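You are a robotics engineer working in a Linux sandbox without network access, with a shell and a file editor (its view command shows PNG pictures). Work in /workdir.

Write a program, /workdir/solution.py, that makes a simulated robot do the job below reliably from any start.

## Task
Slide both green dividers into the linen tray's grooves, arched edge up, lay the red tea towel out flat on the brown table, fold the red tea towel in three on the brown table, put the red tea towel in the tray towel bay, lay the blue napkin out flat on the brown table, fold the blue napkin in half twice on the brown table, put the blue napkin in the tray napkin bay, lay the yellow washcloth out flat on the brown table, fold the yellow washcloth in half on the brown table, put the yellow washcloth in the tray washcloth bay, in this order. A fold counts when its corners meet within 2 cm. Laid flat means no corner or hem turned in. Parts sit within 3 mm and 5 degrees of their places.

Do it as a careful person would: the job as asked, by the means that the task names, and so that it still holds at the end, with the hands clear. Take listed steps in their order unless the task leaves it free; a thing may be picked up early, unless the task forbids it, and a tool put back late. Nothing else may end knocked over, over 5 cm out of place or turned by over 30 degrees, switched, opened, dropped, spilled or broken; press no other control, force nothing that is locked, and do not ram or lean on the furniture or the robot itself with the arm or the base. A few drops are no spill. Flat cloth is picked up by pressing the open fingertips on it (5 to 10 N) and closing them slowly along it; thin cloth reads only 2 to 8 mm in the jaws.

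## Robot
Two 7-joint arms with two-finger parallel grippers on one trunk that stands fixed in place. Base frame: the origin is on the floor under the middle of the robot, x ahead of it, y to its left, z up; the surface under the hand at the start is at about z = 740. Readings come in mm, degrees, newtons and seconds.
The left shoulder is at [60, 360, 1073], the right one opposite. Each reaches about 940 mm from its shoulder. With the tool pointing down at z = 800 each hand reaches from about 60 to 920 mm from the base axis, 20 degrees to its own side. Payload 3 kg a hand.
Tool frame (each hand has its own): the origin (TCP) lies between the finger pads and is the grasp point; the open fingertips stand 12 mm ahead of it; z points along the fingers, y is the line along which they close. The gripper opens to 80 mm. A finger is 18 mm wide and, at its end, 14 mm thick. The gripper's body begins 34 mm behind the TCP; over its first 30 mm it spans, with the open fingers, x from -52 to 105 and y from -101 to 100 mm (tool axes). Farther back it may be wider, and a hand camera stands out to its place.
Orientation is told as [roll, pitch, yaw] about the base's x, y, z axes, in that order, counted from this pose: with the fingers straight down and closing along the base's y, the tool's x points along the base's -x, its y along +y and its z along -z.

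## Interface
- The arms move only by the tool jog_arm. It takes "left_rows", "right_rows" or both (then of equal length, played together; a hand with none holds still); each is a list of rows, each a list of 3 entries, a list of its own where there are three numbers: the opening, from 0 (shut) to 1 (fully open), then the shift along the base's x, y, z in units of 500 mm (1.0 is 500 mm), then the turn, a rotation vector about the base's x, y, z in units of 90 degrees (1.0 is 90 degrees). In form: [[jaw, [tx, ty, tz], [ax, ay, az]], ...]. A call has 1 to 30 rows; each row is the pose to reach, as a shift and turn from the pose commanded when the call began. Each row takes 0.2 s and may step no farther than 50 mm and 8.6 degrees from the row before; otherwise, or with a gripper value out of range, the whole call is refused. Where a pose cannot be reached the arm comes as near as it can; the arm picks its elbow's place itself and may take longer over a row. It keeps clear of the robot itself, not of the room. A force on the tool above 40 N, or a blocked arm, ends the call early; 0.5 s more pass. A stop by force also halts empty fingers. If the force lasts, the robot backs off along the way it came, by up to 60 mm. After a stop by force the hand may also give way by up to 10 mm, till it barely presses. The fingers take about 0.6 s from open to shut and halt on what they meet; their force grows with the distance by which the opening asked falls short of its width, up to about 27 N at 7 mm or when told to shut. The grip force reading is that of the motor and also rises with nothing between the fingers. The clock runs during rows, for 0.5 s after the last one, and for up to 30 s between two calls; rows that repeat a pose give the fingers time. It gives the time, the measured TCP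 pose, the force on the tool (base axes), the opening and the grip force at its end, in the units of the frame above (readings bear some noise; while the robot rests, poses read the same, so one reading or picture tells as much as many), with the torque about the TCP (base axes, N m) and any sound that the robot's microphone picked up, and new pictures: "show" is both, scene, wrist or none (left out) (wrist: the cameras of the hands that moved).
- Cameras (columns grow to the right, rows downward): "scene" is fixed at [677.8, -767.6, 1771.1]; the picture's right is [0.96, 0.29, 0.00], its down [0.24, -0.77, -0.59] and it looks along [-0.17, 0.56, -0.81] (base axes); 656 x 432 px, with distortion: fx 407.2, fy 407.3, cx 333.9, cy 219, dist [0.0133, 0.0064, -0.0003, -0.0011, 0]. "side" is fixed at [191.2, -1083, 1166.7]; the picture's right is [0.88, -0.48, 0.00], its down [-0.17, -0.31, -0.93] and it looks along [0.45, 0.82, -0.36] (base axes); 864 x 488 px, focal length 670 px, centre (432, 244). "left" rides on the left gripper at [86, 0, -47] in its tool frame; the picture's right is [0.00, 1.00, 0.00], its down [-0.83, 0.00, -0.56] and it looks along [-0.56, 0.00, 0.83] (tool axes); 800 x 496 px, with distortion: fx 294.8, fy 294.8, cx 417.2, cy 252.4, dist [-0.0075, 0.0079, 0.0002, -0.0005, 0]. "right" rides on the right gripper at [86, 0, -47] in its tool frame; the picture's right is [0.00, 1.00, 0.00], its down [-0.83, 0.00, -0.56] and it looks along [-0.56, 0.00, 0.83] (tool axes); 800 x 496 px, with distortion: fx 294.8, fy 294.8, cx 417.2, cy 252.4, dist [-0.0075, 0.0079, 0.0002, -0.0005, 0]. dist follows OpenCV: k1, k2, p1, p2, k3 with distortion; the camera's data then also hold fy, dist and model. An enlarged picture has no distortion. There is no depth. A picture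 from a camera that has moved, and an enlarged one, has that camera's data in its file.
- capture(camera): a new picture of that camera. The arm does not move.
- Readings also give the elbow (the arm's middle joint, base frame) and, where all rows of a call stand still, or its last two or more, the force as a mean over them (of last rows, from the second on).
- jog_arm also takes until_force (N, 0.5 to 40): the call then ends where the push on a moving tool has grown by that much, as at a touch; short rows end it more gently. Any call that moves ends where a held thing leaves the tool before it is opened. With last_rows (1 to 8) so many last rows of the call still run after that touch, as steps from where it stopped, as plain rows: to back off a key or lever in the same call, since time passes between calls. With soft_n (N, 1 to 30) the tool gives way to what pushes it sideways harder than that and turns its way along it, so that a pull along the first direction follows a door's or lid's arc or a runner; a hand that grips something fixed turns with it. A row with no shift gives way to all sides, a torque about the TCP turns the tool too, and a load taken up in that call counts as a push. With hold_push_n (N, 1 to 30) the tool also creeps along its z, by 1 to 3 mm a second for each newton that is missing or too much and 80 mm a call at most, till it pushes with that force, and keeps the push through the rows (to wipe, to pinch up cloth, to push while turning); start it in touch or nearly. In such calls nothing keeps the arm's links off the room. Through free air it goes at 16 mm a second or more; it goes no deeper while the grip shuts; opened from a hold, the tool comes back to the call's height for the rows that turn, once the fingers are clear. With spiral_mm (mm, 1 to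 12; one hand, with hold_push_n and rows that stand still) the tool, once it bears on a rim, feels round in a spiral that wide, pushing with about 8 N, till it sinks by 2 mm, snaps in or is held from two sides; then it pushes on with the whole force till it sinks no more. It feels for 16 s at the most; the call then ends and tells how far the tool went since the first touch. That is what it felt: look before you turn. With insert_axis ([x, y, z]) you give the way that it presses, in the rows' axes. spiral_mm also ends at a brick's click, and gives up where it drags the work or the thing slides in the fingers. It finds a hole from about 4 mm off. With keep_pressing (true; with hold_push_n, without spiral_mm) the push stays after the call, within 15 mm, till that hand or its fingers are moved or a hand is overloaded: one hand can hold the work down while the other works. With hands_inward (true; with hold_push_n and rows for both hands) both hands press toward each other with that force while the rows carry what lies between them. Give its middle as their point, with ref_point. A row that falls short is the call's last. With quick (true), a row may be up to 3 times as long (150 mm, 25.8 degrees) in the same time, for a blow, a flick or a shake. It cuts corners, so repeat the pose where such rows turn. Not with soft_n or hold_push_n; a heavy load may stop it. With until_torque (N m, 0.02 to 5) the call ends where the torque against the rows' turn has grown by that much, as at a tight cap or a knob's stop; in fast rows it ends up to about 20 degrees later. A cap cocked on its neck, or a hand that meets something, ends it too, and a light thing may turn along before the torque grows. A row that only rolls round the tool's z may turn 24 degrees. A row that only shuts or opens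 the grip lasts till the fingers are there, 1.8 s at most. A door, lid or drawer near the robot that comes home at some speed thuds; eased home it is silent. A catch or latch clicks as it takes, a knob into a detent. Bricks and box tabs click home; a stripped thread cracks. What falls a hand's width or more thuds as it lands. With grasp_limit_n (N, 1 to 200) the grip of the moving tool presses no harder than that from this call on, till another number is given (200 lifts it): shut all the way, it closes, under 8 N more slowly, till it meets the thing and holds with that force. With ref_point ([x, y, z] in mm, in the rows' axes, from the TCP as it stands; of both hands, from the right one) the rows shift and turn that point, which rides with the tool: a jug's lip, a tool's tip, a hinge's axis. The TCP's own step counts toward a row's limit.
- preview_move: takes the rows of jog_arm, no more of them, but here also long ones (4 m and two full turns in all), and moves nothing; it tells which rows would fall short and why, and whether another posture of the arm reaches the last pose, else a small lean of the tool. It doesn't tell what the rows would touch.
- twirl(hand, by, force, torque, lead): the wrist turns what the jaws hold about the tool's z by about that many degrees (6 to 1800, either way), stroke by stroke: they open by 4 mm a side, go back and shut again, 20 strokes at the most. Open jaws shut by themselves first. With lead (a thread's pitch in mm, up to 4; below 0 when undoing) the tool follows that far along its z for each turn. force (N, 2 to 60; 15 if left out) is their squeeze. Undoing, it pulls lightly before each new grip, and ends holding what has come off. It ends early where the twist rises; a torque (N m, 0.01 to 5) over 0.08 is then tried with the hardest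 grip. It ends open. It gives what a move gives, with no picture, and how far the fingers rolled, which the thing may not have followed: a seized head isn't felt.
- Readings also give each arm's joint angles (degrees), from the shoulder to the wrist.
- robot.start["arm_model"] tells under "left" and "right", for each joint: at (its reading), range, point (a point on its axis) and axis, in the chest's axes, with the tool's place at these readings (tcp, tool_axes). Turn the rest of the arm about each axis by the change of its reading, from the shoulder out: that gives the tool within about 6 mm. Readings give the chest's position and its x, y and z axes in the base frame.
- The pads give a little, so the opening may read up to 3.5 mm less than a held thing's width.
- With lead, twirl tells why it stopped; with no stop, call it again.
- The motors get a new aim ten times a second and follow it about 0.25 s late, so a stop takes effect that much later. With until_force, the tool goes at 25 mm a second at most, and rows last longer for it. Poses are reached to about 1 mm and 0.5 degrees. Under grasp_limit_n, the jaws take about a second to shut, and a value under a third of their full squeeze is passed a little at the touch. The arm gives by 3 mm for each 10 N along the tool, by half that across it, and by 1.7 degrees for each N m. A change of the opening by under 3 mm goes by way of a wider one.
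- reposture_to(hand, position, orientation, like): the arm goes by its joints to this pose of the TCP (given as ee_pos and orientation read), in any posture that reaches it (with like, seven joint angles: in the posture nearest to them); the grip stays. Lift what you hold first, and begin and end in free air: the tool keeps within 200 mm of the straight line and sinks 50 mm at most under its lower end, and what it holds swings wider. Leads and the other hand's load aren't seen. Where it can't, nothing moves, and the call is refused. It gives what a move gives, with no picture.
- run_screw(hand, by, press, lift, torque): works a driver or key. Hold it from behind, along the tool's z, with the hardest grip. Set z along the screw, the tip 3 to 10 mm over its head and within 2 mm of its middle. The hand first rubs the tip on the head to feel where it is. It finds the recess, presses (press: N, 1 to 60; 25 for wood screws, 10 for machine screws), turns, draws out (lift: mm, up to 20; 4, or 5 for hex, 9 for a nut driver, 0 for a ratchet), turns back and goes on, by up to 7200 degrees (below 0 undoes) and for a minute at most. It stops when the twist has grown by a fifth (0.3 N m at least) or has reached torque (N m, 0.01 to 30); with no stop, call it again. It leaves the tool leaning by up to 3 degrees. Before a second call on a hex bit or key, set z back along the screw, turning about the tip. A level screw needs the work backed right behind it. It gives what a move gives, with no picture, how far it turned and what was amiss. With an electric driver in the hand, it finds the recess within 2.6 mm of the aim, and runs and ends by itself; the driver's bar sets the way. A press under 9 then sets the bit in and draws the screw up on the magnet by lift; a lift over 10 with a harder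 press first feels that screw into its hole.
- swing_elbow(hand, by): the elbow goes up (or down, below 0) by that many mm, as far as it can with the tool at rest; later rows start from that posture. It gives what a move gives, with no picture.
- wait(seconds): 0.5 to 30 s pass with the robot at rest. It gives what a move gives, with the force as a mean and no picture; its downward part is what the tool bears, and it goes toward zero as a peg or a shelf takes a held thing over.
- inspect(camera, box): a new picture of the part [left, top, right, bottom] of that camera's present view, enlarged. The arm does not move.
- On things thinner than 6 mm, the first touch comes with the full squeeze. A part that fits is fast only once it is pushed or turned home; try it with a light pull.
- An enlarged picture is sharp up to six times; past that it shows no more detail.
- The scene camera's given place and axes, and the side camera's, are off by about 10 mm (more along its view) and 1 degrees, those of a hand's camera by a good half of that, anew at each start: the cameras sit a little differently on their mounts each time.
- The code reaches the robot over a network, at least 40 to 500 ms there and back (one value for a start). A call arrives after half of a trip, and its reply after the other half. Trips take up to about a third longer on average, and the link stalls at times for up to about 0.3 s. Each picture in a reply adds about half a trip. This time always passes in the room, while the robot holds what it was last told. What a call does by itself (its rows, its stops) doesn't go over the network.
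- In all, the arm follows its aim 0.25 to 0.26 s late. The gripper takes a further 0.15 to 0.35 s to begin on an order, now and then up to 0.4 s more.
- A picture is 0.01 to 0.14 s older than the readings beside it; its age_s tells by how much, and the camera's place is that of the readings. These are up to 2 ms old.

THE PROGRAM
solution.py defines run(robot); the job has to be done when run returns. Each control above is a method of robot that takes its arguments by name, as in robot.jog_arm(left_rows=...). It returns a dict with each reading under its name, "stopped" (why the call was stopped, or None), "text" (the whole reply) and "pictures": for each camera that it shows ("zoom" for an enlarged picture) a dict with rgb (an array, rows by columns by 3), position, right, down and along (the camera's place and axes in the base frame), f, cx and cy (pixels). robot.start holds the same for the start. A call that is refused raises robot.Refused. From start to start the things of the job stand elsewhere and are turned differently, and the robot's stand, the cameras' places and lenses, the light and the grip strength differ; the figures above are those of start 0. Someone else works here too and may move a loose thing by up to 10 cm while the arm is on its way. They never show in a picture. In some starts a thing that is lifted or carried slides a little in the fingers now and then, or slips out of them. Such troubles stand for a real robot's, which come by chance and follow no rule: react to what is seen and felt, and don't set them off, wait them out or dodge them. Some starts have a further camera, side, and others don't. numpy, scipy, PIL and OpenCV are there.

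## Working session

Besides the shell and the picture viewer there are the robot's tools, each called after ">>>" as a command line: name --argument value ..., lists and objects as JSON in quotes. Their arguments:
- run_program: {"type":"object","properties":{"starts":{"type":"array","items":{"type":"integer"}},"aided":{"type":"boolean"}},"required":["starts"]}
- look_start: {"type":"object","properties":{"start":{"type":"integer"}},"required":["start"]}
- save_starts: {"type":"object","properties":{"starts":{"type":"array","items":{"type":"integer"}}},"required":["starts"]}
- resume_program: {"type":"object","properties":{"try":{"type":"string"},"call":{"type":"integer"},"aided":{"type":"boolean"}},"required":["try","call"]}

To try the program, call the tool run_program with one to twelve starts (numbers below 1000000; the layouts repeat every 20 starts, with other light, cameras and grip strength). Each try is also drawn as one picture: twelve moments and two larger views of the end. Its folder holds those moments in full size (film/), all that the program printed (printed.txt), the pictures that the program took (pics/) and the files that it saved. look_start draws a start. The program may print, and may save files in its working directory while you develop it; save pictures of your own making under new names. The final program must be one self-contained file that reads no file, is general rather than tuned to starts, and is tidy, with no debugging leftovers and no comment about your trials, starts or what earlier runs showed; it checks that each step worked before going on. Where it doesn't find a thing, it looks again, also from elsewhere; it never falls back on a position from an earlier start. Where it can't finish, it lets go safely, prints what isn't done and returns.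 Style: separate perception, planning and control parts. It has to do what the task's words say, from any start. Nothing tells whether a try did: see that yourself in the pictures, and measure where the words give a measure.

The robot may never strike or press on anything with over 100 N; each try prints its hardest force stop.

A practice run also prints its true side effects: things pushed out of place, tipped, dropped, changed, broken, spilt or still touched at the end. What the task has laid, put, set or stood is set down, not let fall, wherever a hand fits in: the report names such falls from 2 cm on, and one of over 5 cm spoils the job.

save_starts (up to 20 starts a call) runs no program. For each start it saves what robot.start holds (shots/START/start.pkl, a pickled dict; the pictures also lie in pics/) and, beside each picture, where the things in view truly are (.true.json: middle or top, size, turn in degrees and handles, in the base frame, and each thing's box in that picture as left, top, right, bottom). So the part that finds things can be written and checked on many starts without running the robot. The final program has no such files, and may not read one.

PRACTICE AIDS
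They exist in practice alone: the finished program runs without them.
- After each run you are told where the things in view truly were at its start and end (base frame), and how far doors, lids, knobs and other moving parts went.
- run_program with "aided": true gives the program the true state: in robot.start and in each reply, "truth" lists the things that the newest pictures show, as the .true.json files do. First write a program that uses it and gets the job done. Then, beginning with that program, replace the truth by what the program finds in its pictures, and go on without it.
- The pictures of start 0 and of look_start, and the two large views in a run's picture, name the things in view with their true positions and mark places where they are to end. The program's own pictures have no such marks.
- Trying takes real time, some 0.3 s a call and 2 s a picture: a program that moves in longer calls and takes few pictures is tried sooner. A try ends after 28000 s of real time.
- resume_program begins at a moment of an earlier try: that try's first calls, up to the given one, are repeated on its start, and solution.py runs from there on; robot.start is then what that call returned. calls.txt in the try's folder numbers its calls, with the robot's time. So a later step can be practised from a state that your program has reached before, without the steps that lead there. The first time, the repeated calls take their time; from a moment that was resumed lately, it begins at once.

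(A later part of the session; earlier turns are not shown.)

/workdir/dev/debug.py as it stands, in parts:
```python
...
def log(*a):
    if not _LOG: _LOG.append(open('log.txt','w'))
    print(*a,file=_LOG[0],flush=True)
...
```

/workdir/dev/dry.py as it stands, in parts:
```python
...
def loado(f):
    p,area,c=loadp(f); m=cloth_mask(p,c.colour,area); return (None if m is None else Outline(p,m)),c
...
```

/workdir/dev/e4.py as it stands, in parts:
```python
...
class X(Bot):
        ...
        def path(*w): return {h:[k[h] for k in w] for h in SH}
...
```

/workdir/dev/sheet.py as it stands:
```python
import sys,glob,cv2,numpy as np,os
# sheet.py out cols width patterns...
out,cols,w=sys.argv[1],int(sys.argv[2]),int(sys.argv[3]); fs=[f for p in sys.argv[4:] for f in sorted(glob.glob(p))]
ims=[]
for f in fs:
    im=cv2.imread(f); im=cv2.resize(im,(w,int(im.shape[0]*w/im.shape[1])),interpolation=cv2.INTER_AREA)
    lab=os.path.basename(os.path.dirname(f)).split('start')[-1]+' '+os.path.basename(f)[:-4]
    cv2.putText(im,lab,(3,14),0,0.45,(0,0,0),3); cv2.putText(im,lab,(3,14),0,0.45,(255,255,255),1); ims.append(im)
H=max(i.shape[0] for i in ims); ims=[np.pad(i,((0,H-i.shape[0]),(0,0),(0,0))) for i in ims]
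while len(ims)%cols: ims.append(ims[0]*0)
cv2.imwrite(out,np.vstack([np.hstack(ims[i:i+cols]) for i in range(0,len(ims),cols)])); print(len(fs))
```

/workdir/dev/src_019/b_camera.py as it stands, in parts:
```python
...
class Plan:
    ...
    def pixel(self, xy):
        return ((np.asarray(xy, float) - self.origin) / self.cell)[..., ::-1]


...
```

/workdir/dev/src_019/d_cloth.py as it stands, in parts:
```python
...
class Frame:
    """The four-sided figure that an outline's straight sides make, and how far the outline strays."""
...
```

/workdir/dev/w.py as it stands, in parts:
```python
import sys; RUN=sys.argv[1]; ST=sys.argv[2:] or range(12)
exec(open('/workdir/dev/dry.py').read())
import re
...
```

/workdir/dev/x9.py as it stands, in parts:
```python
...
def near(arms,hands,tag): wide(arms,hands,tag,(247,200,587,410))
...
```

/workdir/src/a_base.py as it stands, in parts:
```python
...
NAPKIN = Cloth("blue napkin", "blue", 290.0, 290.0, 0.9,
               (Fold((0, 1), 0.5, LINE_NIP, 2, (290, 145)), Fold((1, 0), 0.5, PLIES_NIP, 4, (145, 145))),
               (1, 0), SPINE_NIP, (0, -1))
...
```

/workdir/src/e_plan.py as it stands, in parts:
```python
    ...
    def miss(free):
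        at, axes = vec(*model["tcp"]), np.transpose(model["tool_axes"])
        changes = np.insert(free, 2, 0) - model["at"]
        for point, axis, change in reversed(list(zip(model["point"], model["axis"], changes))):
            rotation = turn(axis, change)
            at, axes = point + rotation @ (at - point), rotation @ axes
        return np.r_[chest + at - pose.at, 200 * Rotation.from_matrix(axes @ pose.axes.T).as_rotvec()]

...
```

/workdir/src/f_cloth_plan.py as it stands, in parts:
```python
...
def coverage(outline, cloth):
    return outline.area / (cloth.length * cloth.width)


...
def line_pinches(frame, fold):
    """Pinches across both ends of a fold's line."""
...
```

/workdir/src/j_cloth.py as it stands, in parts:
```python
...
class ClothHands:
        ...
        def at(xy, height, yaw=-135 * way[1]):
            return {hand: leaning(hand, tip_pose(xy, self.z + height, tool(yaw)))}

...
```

View /workdir/v/a.png

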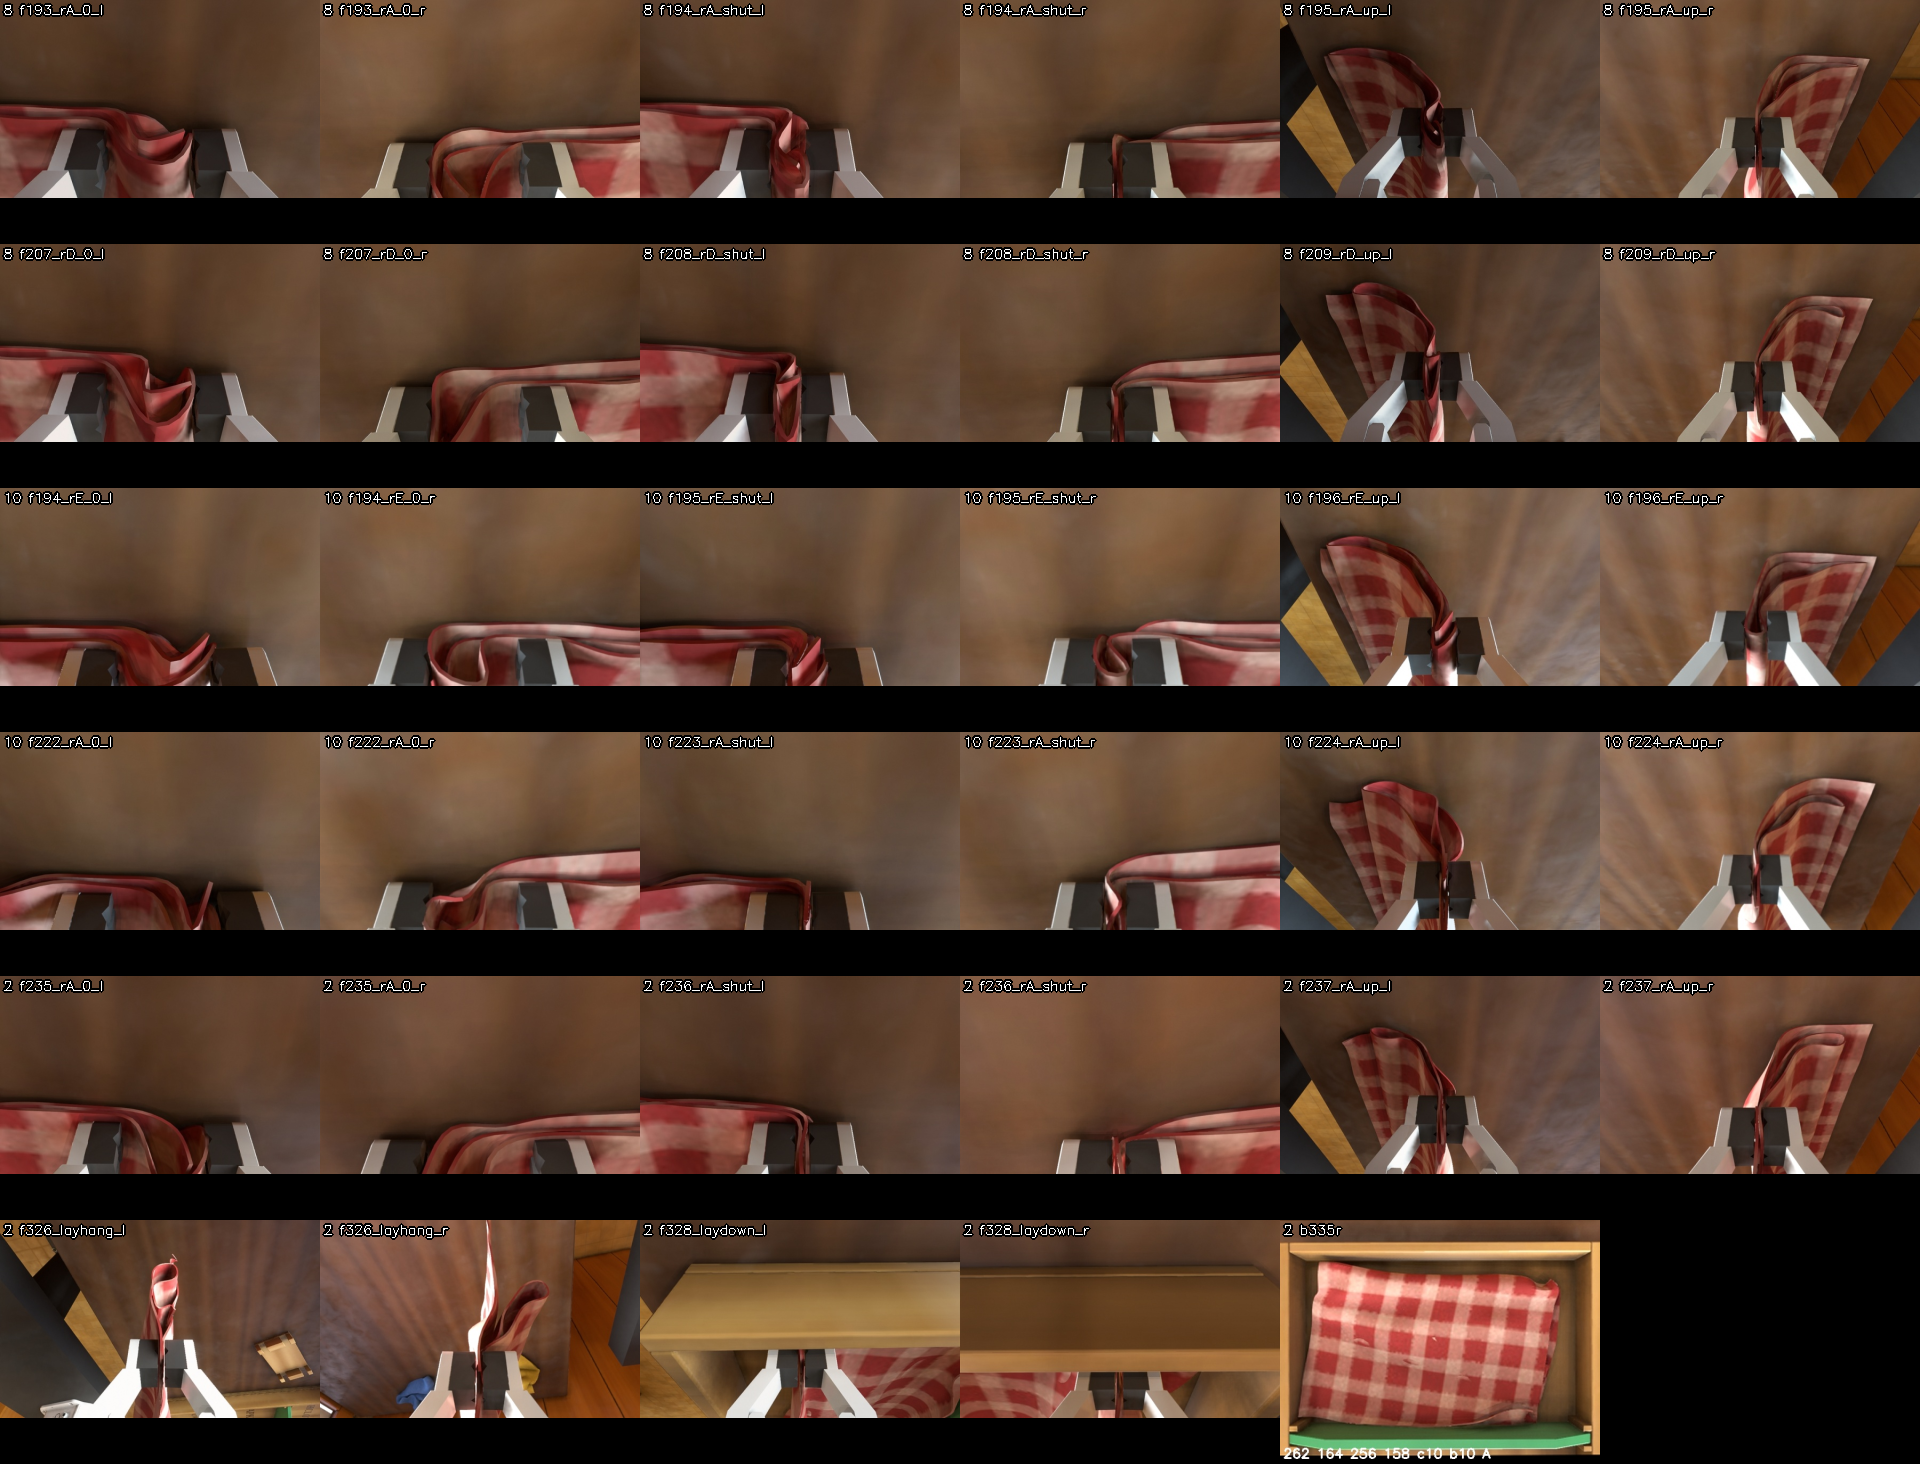

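View /workdir/v/b.png

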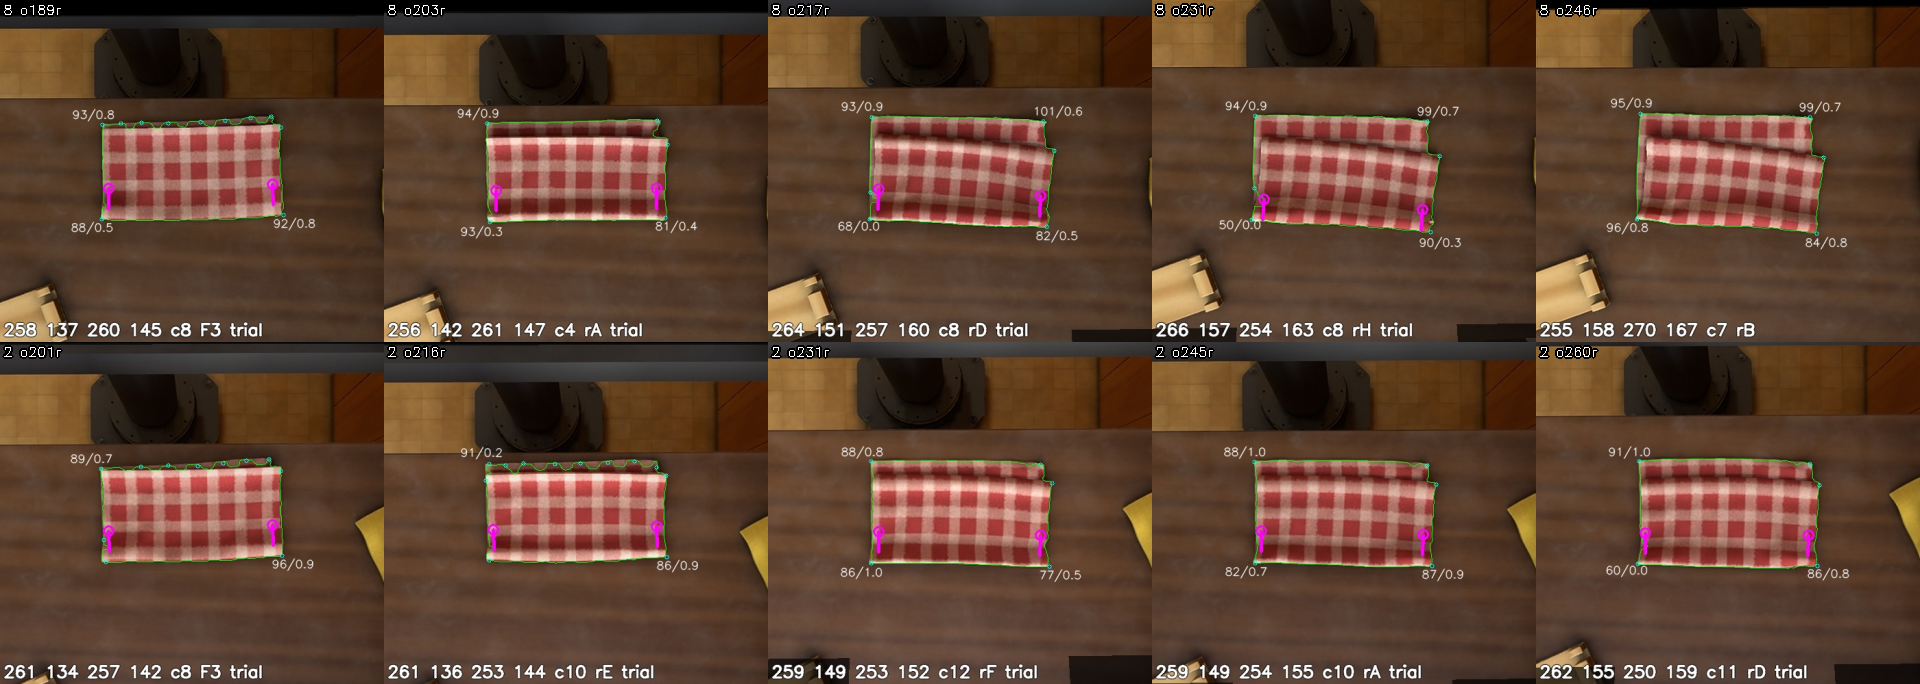

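```bash
cd /workdir; cat > /tmp/k2.py <<'E'
exec(open('/workdir/dev/dry.py').read())
ims=[]
for s in (1,3,5,7,9,11):
    for f in sorted(glob.glob(f'/workdir/runs/022_start{s}/p*.pkl')):
        o,c=loado(f)
        if o is None or c.colour!='blue' or not 0.48<coverage(o,c)<0.57: continue
        F=Frame(o)
        if F.cut.max()>20 or abs(F.sides[0]-147)>15: continue
        col,row=np.round(o.plan.pixel(o.centre)).astype(int)
        im=o.plan.rgb[row-170:row+170,col-95:col+95,::-1]
        im=cv2.resize(im,None,fx=2,fy=2,interpolation=cv2.INTER_CUBIC)
        im=np.clip(im.astype(float)*1.3,0,255).astype(np.uint8)
        cv2.putText(im,f'{s}:{f[-7:-4]} '+' '.join('%d'%x for x in F.sides),(3,14),0,.5,(0,255,0),2); ims.append(im)
while len(ims)%5: ims.append(ims[0]*0)
cv2.imwrite('/workdir/v/a.png',np.vstack([np.hstack(ims[i:i+5]) for i in range(0,len(ims),5)]))
E
python3 /tmp/k2.py
```

```text
(no output)
```

View /workdir/v/a.png

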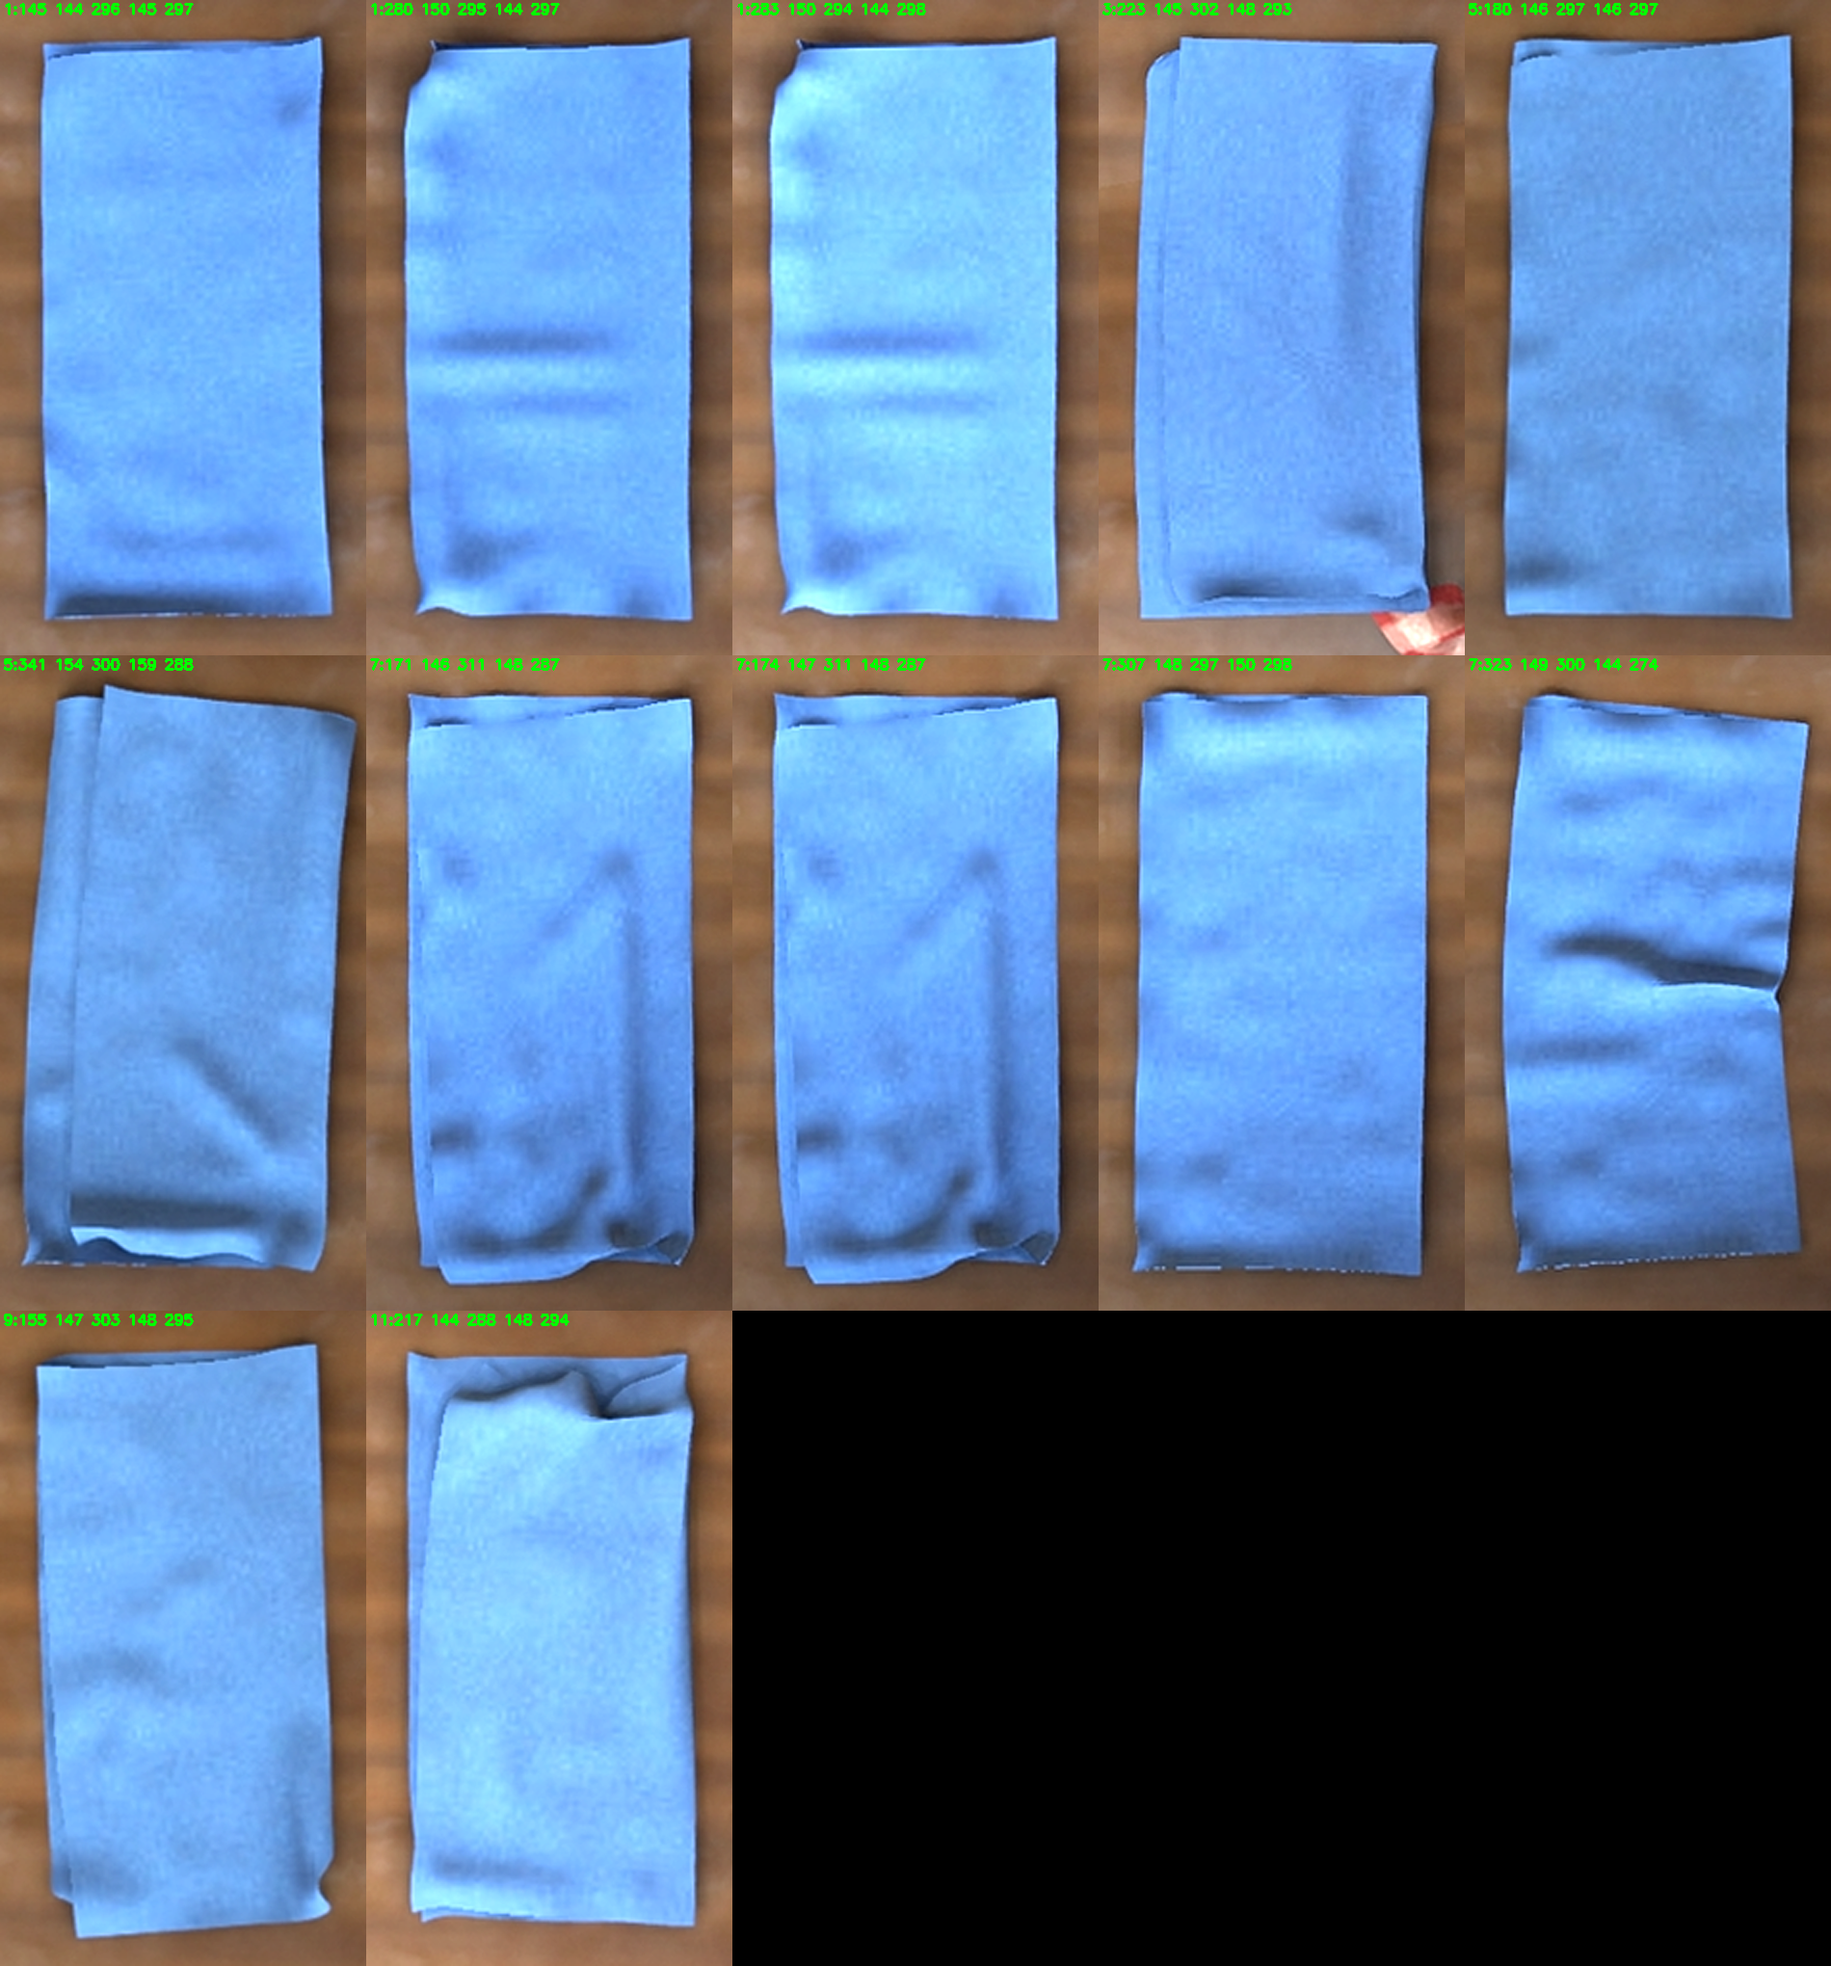

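```bash
cd /workdir; grep -n "press\|hold_push" dev/x[4-8].py | cut -c1-220 | head -20; grep -n -A22 "^ *15[5-6] " runs/022_start9/log.txt | cut -c1-260 | head -50; cat dev/dbg2.py | head -60; cat > /tmp/k3.py <<'E'
exec(open('/workdir/dev/dry.py').read())
for s,n in ((9,155),(3,223),(1,145),(5,180),(11,217)):
    o,c=loado(f'/workdir/runs/022_start{s}/p{n:03d}.pkl'); F=Frame(o,(1,0)); P=line_pinches(F,NAPKIN.folds[1])
    mid=np.mean([p.at+22*p.inward*-1 for p in P],axis=0); near=o.points[abs(o.points[:,0]-mid[0])<20]
    print(s,[p.at.round(1) for p in P],near[:,1].min().round(1),near[:,1].max().round(1))
E
python3 /tmp/k3.py
```

```text
dev/x4.py:12:        if 'hold_push_n' in k: k={}
# ---- cloth dev hooks
def snap(arms,hands,tag):
    for h in hands:
        p=SPY[0].r.inspect(camera=h,box=[267,230,567,416])['pictures']['zoom']
        cv2.imwrite(f'f{SPY[0].n:03d}_{tag}_{h[0]}.jpg',cv2.resize(p['rgb'][:,:,::-1],(400,248),interpolation=cv2.INTER_AREA))
def far_snap(at,tag,half=230):
    "zoom of the fixed cameras round a place; refreshes the truth"
    for cam in ('scene','side'):
        c=SPY[0].start['pictures'].get(cam)
        if not c: continue
        d=at-vec(*c['position']); z=d@c['along']; u=c['cx']+c['f']*(d@c['right'])/z; v=c['cy']+c['f']*(d@c['down'])/z; r=c['f']*half/z
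        H,W=c['rgb'].shape[:2]; u=np.clip(u,r*1.2,W-r*1.2); v=np.clip(v,r,H-r)
        p=SPY[0].inspect(camera=cam,box=[int(u-r*1.2),int(v-r),int(u+r*1.2),int(v+r)])['pictures']['zoom']
        cv2.imwrite(f's{SPY[0].n:03d}_{tag}_{cam}.jpg',cv2.resize(p['rgb'][:,:,::-1],(480,400),interpolation=cv2.INTER_AREA))
LAST={}
def _looked(o,s,cloth):
    f=Frame(o); sides=[round(x) for x in f.sides]
    log('   LOOK',cloth.colour,'area %.3f'%(o.area/cloth.length/cloth.width),'sides',sides,'cut',f.cut.round(),'bulge',round(f.bulge),'at',o.centre)
    LAST.update(o=o,name=f'o{SPY[0].n:03d}{cloth.colour[0]}.jpg',text=' '.join(map(str,sides))+' c%d '%f.cut.max()+LAST.pop('tag',''))
    draw(o,LAST['name'],text=LAST['text'])
    if SAVE: pickle.dump((cv2.imencode('.png',o.plan.rgb)[1],o.plan.origin,np.packbits(o.plan.seen),cloth.colour,s.scene.near_x,s.scene.wall_y),open(f'p{SPY[0].n:03d}.pkl','wb'))
SAVE=True
wrap(ClothHands,'look',_looked)
_hold=ClothHands.holding
def _holding(s,cloth,hands):
    LAST['w']=[s.arms.width(h) for h in hands]; return _hold(s,cloth,hands)
ClothHands.holding=_holding
def _pinched(r,s,cloth,grips,*a,**k):
    who=sys._getframe(2).f_code.co_name; P=[g.pinch for g in grips.values()]
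    log('   PINCH',who,r,LAST.pop('w',None))
    if 'o' in LAST: draw(LAST['o'],LAST['name'],marks=[p.at for p in P],lines=[(p.at,p.at-30*p.inward) for p in P],text=LAST['text']+' '+who[:6]+('' if r else ' X'))
wrap(ClothHands,'pinch',_pinched)
def quick_scene(robot):
    arms=Arms(robot); scene=Scene(arms); scene.survey()
    arms.go("left", HOME["left"]); DividerFitter(arms, scene).fit_both()
    log('scene',scene.table_z,scene.near_x,scene.wall_y,scene.rest_y)
    return arms,scene
def truth(cloth,tag=''):
    t=SPY[0].T.get(cloth.name); log('   TRUTH',tag,cloth.colour,{k:v for k,v in (t or {}).items() if k not in('name','box')})
9 [array([535.1, 131.8]), array([528.9, 252.5])] 118.0 268.0
3 [array([527.7, 127.9]), array([527.6, 248.2])] 113.0 260.0
1 [array([536.5, 125.2]), array([535.5, 243.3])] 112.0 257.0
5 [array([533. , 128.9]), array([534.6, 248. ])] 115.0 261.3
11 [array([524.7, 126. ]), array([527.6, 245.3])] 112.0 258.0
```

```bash
cd /workdir; grep -a -n "^\[15[5-9]\]\|^\[16[0-3]\]" runs/022_start9/log.txt | cut -c1-330; grep -a "^\[22[4-9]\]" runs/022_start3/log.txt | cut -c1-330; cat dev/debug.py; grep -o "Nip([^)]*)" dev/x*.py dev/src_0*/*.py | cut -d: -f2 | sort | uniq -c; grep -n "hold_push_n=" dev/src_0*/*.py dev/e*.py dev/x[1-3].py | grep -o "hold_push_n=[a-zA-Z0-9_.]*" | sort | uniq -c
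```

```text
183:[155] inspect view_of<look
186:[156] fly<<genexpr> t=418.8 hand posi orie like  l:[634.1,195.5,1163.2][0.1,24.0,0.4] F[ 0.1  0.8 -0.6] w79.9 J[14,26,0,67,6,111,15] E[264,308,1322] r:[537.3,84.7,883.5][-0.2,-11.9,92.9] F[ 0.  -0.2  0. ] w24.2 J[40,29,2,110,15,35,-63] E[231,-215,1311]
187:[157] fly<<genexpr> t=422.4 hand posi orie like  l:[525.7,299.9,884.1][0.1,-12.2,-87.3] F[-0.1  0.3  0. ] w79.9 J[1,6,5,144,23,31,-102] E[174,353,1379] r:[537.3,84.4,883.7][-0.2,-11.9,92.9] F[-0.3 -0.8  0. ] w24.2 J[40,28,2,110,15,35,-63] E[231,-215,1311]
188:[158] pinch<make_fold t=425.0  l:[552.6,255.3,764.9][0.0,-12.1,-87.1] F[-0.4  0.1  0. ] w44.0 J[-9,30,19,136,11,14,-91] E[283,370,1312] r:[557.3,130.2,765.3][0.2,-11.9,92.8] F[ 0.3  0.8 -0.6] w43.9 J[41,49,3,95,14,30,-62] E[274,-167,1220]
189:[159] pinch<make_fold t=427.1 hold inse  l:[551.6,256.0,755.0][0.0,-11.7,-86.8] F[-2.5 -0.1  7.8] w44.0 J[-8,31,18,135,11,13,-90] E[291,368,1301] r:[557.9,130.5,755.4][0.0,-12.0,92.8] F[ 0.4 -1.1  7.1] w43.9 J[41,50,3,94,14,29,-62] E[280,-164,1214]
191:[160] pinch<make_fold t=432.3 hold inse  l:[551.4,256.7,755.2][0.1,-12.1,-86.9] F[-0.2 -0.7  6.3] w23.5 J[-9,31,19,136,11,13,-91] E[291,373,1304] r:[557.2,130.6,755.9][-0.2,-12.4,93.2] F[-0.2 -0.5  7. ] w22.9 J[40,50,4,95,14,28,-62] E[282,-164,1213]
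193:[161] pinch<make_fold t=436.5 hold inse  l:[550.7,255.9,755.1][0.1,-11.7,-87.1] F[-1.1 -0.7  7.7] w1.8 J[-9,31,18,136,11,13,-91] E[292,369,1304] r:[557.9,130.6,755.8][0.0,-11.9,93.0] F[ 0.5 -0.2  6.3] w2.0 J[41,50,3,94,14,29,-62] E[282,-165,1214]
195:[162] carry<drape t=438.5  l:[548.7,256.3,883.5][-0.4,-12.3,-87.1] F[ 0.8 -6.9 -1. ] w1.8 J[-15,10,24,139,16,30,-91] E[195,360,1371] r:[554.2,128.2,882.4][0.2,-12.0,93.1] F[-1.1  7.6  0.3] w2.0 J[40,35,4,99,12,39,-59] E[246,-197,1287]
196:[163] carry<drape t=443.1  l:[249.4,65.4,910.7][-6.0,-12.1,-88.7] F[  0.  -14.6  -0.7] w1.8 J[16,-23,45,165,52,36,-74] E[-24,322,1388] r:[249.3,-65.9,909.3][6.1,-12.2,88.7] F[-0.1 14.5  0.8] w2.0 J[50,-18,8,168,32,27,-61] E[38,-366,1398]
[224] fly<<genexpr> t=536.7 hand posi orie like  l:[630.9,197.4,1162.3][-0.1,24.0,-0.1] F[ 0.7  0.1 -0.4] w79.7 J[15,24,-2,69,6,110,14] E[258,309,1327] r:[527.4,79.7,882.6][0.1,-11.9,90.1] F[-0.3 -0.6  0.1] w24.2 J[40,27,2,113,15,33,-60] E[224,-218,1318]
[225] fly<<genexpr> t=540.3 hand posi orie like  l:[527.8,296.2,883.3][-0.1,-12.1,-89.8] F[ 0.1 -0.2  0.3] w79.7 J[3,6,3,143,23,32,-103] E[177,350,1378] r:[527.9,80.0,882.7][0.1,-11.9,90.0] F[ 0.7  0.  -0.1] w24.2 J[40,27,2,113,15,33,-60] E[226,-218,1316]
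[226] pinch<make_fold t=542.5  l:[549.2,249.9,764.4][-0.2,-11.8,-90.2] F[ 0.2  0.3 -0.5] w43.8 J[-7,29,17,136,13,15,-95] E[285,362,1309] r:[548.7,125.6,763.7][-0.1,-12.0,90.1] F[ 0.7  0.5 -0.3] w44.1 J[41,47,3,98,14,27,-59] E[275,-168,1224]
[227] pinch<make_fold t=544.4 hold inse  l:[549.6,251.0,755.4][0.1,-12.0,-89.9] F[-0.8  0.3  7.2] w43.8 J[-7,31,17,135,13,14,-95] E[289,363,1306] r:[549.5,126.0,755.2][-0.1,-12.1,90.1] F[-0.5  0.3  7. ] w44.1 J[41,49,4,97,14,26,-59] E[278,-164,1217]
[228] pinch<make_fold t=549.5 hold inse  l:[550.2,250.7,755.3][0.2,-11.7,-90.1] F[ 0.2 -0.3  7.9] w23.3 J[-6,31,17,135,13,14,-95] E[291,361,1306] r:[550.6,125.6,755.2][-0.2,-12.3,89.9] F[-0.1  0.6  7.2] w23.8 J[41,49,4,97,14,26,-59] E[280,-167,1222]
[229] pinch<make_fold t=564.0 hold inse  l:[549.6,251.0,755.0][0.1,-12.2,-89.9] F[0.2 0.2 7.5] w2.1 J[-8,31,18,135,13,14,-95] E[292,364,1300] r:[549.7,125.5,755.2][-0.1,-11.9,90.1] F[0.9 1.5 6.7] w3.0 J[41,49,4,97,14,26,-59] E[275,-164,1218]
# ---- dev harness
import pickle, sys, traceback, os
np.set_printoptions(precision=1,suppress=True,linewidth=200)
_LOG=[]
def log(*a):
    if not _LOG: _LOG.append(open('log.txt','w'))
    print(*a,file=_LOG[0],flush=True)
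class Spy:
    def __init__(s,r): s.r=r; s.start=r.start; s.Refused=r.Refused; s.n=0; s.T={}
    def __getattr__(s,name):
        def f(**kw):
            try: r=getattr(s.r,name)(**kw); s.n+=1
            except s.Refused as e: log('   REFUSED',name,str(e)[:200]); raise
            for t in r.get('truth') or []: s.T[t['name']]=t
            who=[]; fr=sys._getframe(1)
            while fr and len(who)<2:
                c=fr.f_code.co_name
                if c not in ('move','go','rise','view','picture','view_from','f','<listcomp>','<dictcomp>') and not c.startswith('_'): who.append(c)
                fr=fr.f_back
            if 'left_ee_pos' in r:
                hs=[h for h in HANDS if h+'_rows' in kw] or HANDS
                log(f"[{s.n}] {'<'.join(who)} t={r['t']:.1f}",*[k[:4] for k in kw if 'rows' not in k],('STOP '+r['stopped'][8:100]) if r['stopped'] else '',*[f"{h[0]}:{r[h+'_ee_pos']}{r[h+'_orientation']} F{np.array(r[h+'_contact_force'])} w{r[h+'_gripper_width']} J{[round(a) for a in r[h+'_joint angles']]} E{[round(a) for a in r[h+'_elbow']]}".replace(', ',',') for h in hs],*[(k+str(r[k]))[:150] for k in r if 'reach' in k or 'sound' in k or 'short' in k])
            else: log(f"[{s.n}] {name} {'<'.join(who)}")
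            return r
        return f
def which(robot):
    return min(KEYS,key=lambda k:size(vec(*KEYS[k])-robot.start['right_ee_pos'][:2]))
def wrap(owner,name,after):
    g=owner[name] if isinstance(owner,dict) else getattr(owner,name)
    def _w(*a,**k):
        r=g(*a,**k); after(r,*a,**k); return r
    if isinstance(owner,dict): owner[name]=_w
    else: setattr(owner,name,_w)
SPY=[]
def dump(name,x): pickle.dump(x,open(f'{name}{SPY[0].n:03d}.pkl','wb'))
def _fd(r,views,z):
    for p in r: log('    DIV',p.at,'yaw %.1f'%((heading(p.axes[:,1]))%180-90),'arch',p.axes[:,2]*57.3)
wrap(globals(),'find_dividers',_fd)
wrap(globals(),'fit_tray',lambda r,*a: log('    TRAY',r and (r.middle,round(r.angle,2))))
_run=run
def run(robot):
    s=Spy(robot); SPY.append(s)
    try: EXP(s,which(robot)) if 'EXP' in globals() else _run(s)
    except Exception: log(traceback.format_exc()); print(traceback.format_exc()[-300:])
      2 Nip(0, 40, 0, 0, 7)
      1 Nip(0,35,0,0,20)
      1 Nip(0,35,0,0,7)
      1 Nip(0,35,0,layers*c.thick-0.3,7)
      1 Nip(16, 50, 0.5, 0, 9)
      2 Nip(16,50,.5,0,9)
      1 Nip(17,35,0,0,8)
      1 Nip(18, 30, 0, 7)
      1 Nip(20, 40, 0.5, 0, 7)
      1 Nip(20, 40, 0.5, 7)
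      1 Nip(28,40,.5,0,12)
      1 Nip(28,40,.5,0,24)
      1 Nip(28,40,.5,0,5)
      1 Nip(30, 40, 0, 7)
      1 Nip(30, 60, 0.5, 5)
      1 Nip(30,64,.5,0,9)
      1 Nip(32,40,0,9,2.5)
      1 Nip(32,44,0,8)
      1 Nip(46, 50, 0.5, 9)
      1 Nip(46,49,1,9,2.5)
      1 Nip(46,54,.5,9,0)
      1 Nip(46,54,.5,9,2.5)
      1 Nip(46,54,0,9,0)
      1 Nip(46,54,0,9,2.5)
      1 Nip(46,54,0,9,4)
      1 Nip(55,70,.5,0,9)
      1 Nip(60,68,.25,9,2)
      1 Nip(b,b+12,0,7)
      1 Nip(w/2,w,.5,0,8)
      1 Nip(w/2,w,.5,0,int(kind[1
      3 hold_push_n=7
      4 hold_push_n=force
      3 hold_push_n=nip.press
      1 hold_push_n=self.PRESS
```

```bash
cd /workdir; python3 - <<'E'
import re,glob,os
fs=[]
for r in ('022','021','020'):
  for d in sorted(glob.glob(f'runs/{r}_start*')):
    if not os.path.exists(d+'/log.txt'): continue
    L=open(d+'/log.txt',errors='ignore').read().split('\n'); last=None
    for i,l in enumerate(L):
        m=re.match(r'\[(\d+)\] inspect view_of',l)
        if m: last=int(m[1])
        if l.strip().startswith('PINCH') and 'False' in l and ('trail' in l or 'spread' in l):
            g=glob.glob(f'{d}/o{last:03d}*.jpg')
            prev=[x for x in L[i-6:i] if 'hold inse' in x]
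            z=re.findall(r'[lr]:\[[^\]]*,([\d.]+)\]\[[^\]]*\] F\[([^\]]*)\]',prev[-1]) if prev else None
            print(d[5:],last,l.strip()[6:],z)
            fs+=g
open('/tmp/miss.txt','w').write(' '.join(fs[:24]))
E
python3 dev/sheet.py v/a.png 6 320 $(cat /tmp/miss.txt)
```

```text
022_start0 116 spread False [2.4, 0.0] [('756.0', '-1.4  0.  10.3'), ('754.0', '0.  0.8 5.9')]
022_start11 100 spread False [0.0, 2.3] [('754.7', '-0.5  0.   3.9'), ('753.6', ' 0.9 -0.3  5.3')]
022_start11 113 trail False [0.0] [('754.2', '0.6 0.1 3.4')]
022_start11 122 trail False [0.0] [('753.5', ' 1.6 -2.1  6.8')]
022_start2 117 spread False [0.1, 2.2] [('756.0', '-0.3  0.7  6.2'), ('753.8', '-0.8 -1.2  6.9')]
022_start4 123 spread False [0.0, 2.1] [('753.8', '-0.9  0.9  7.2'), ('754.5', '-0.5  1.1  7.5')]
022_start4 154 trail False None None
022_start4 213 trail False [0.0] [('754.9', '-0.3  0.1  7.4')]
022_start4 277 trail False [0.0] [('755.8', '0.6 0.  7.9')]
022_start8 285 trail False [0.0] [('754.0', ' 0.9 -0.6  6.8')]
022_start8 296 trail False [0.1] [('755.2', '0.2 0.9 8.2')]
022_start8 305 trail False [0.0] [('754.2', '-1.   0.   8.5')]
022_start9 98 spread False [2.3, 0.2] [('754.7', '-0.2  0.1  7.2'), ('755.1', '-1.9 -1.4  6.5')]
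13
```

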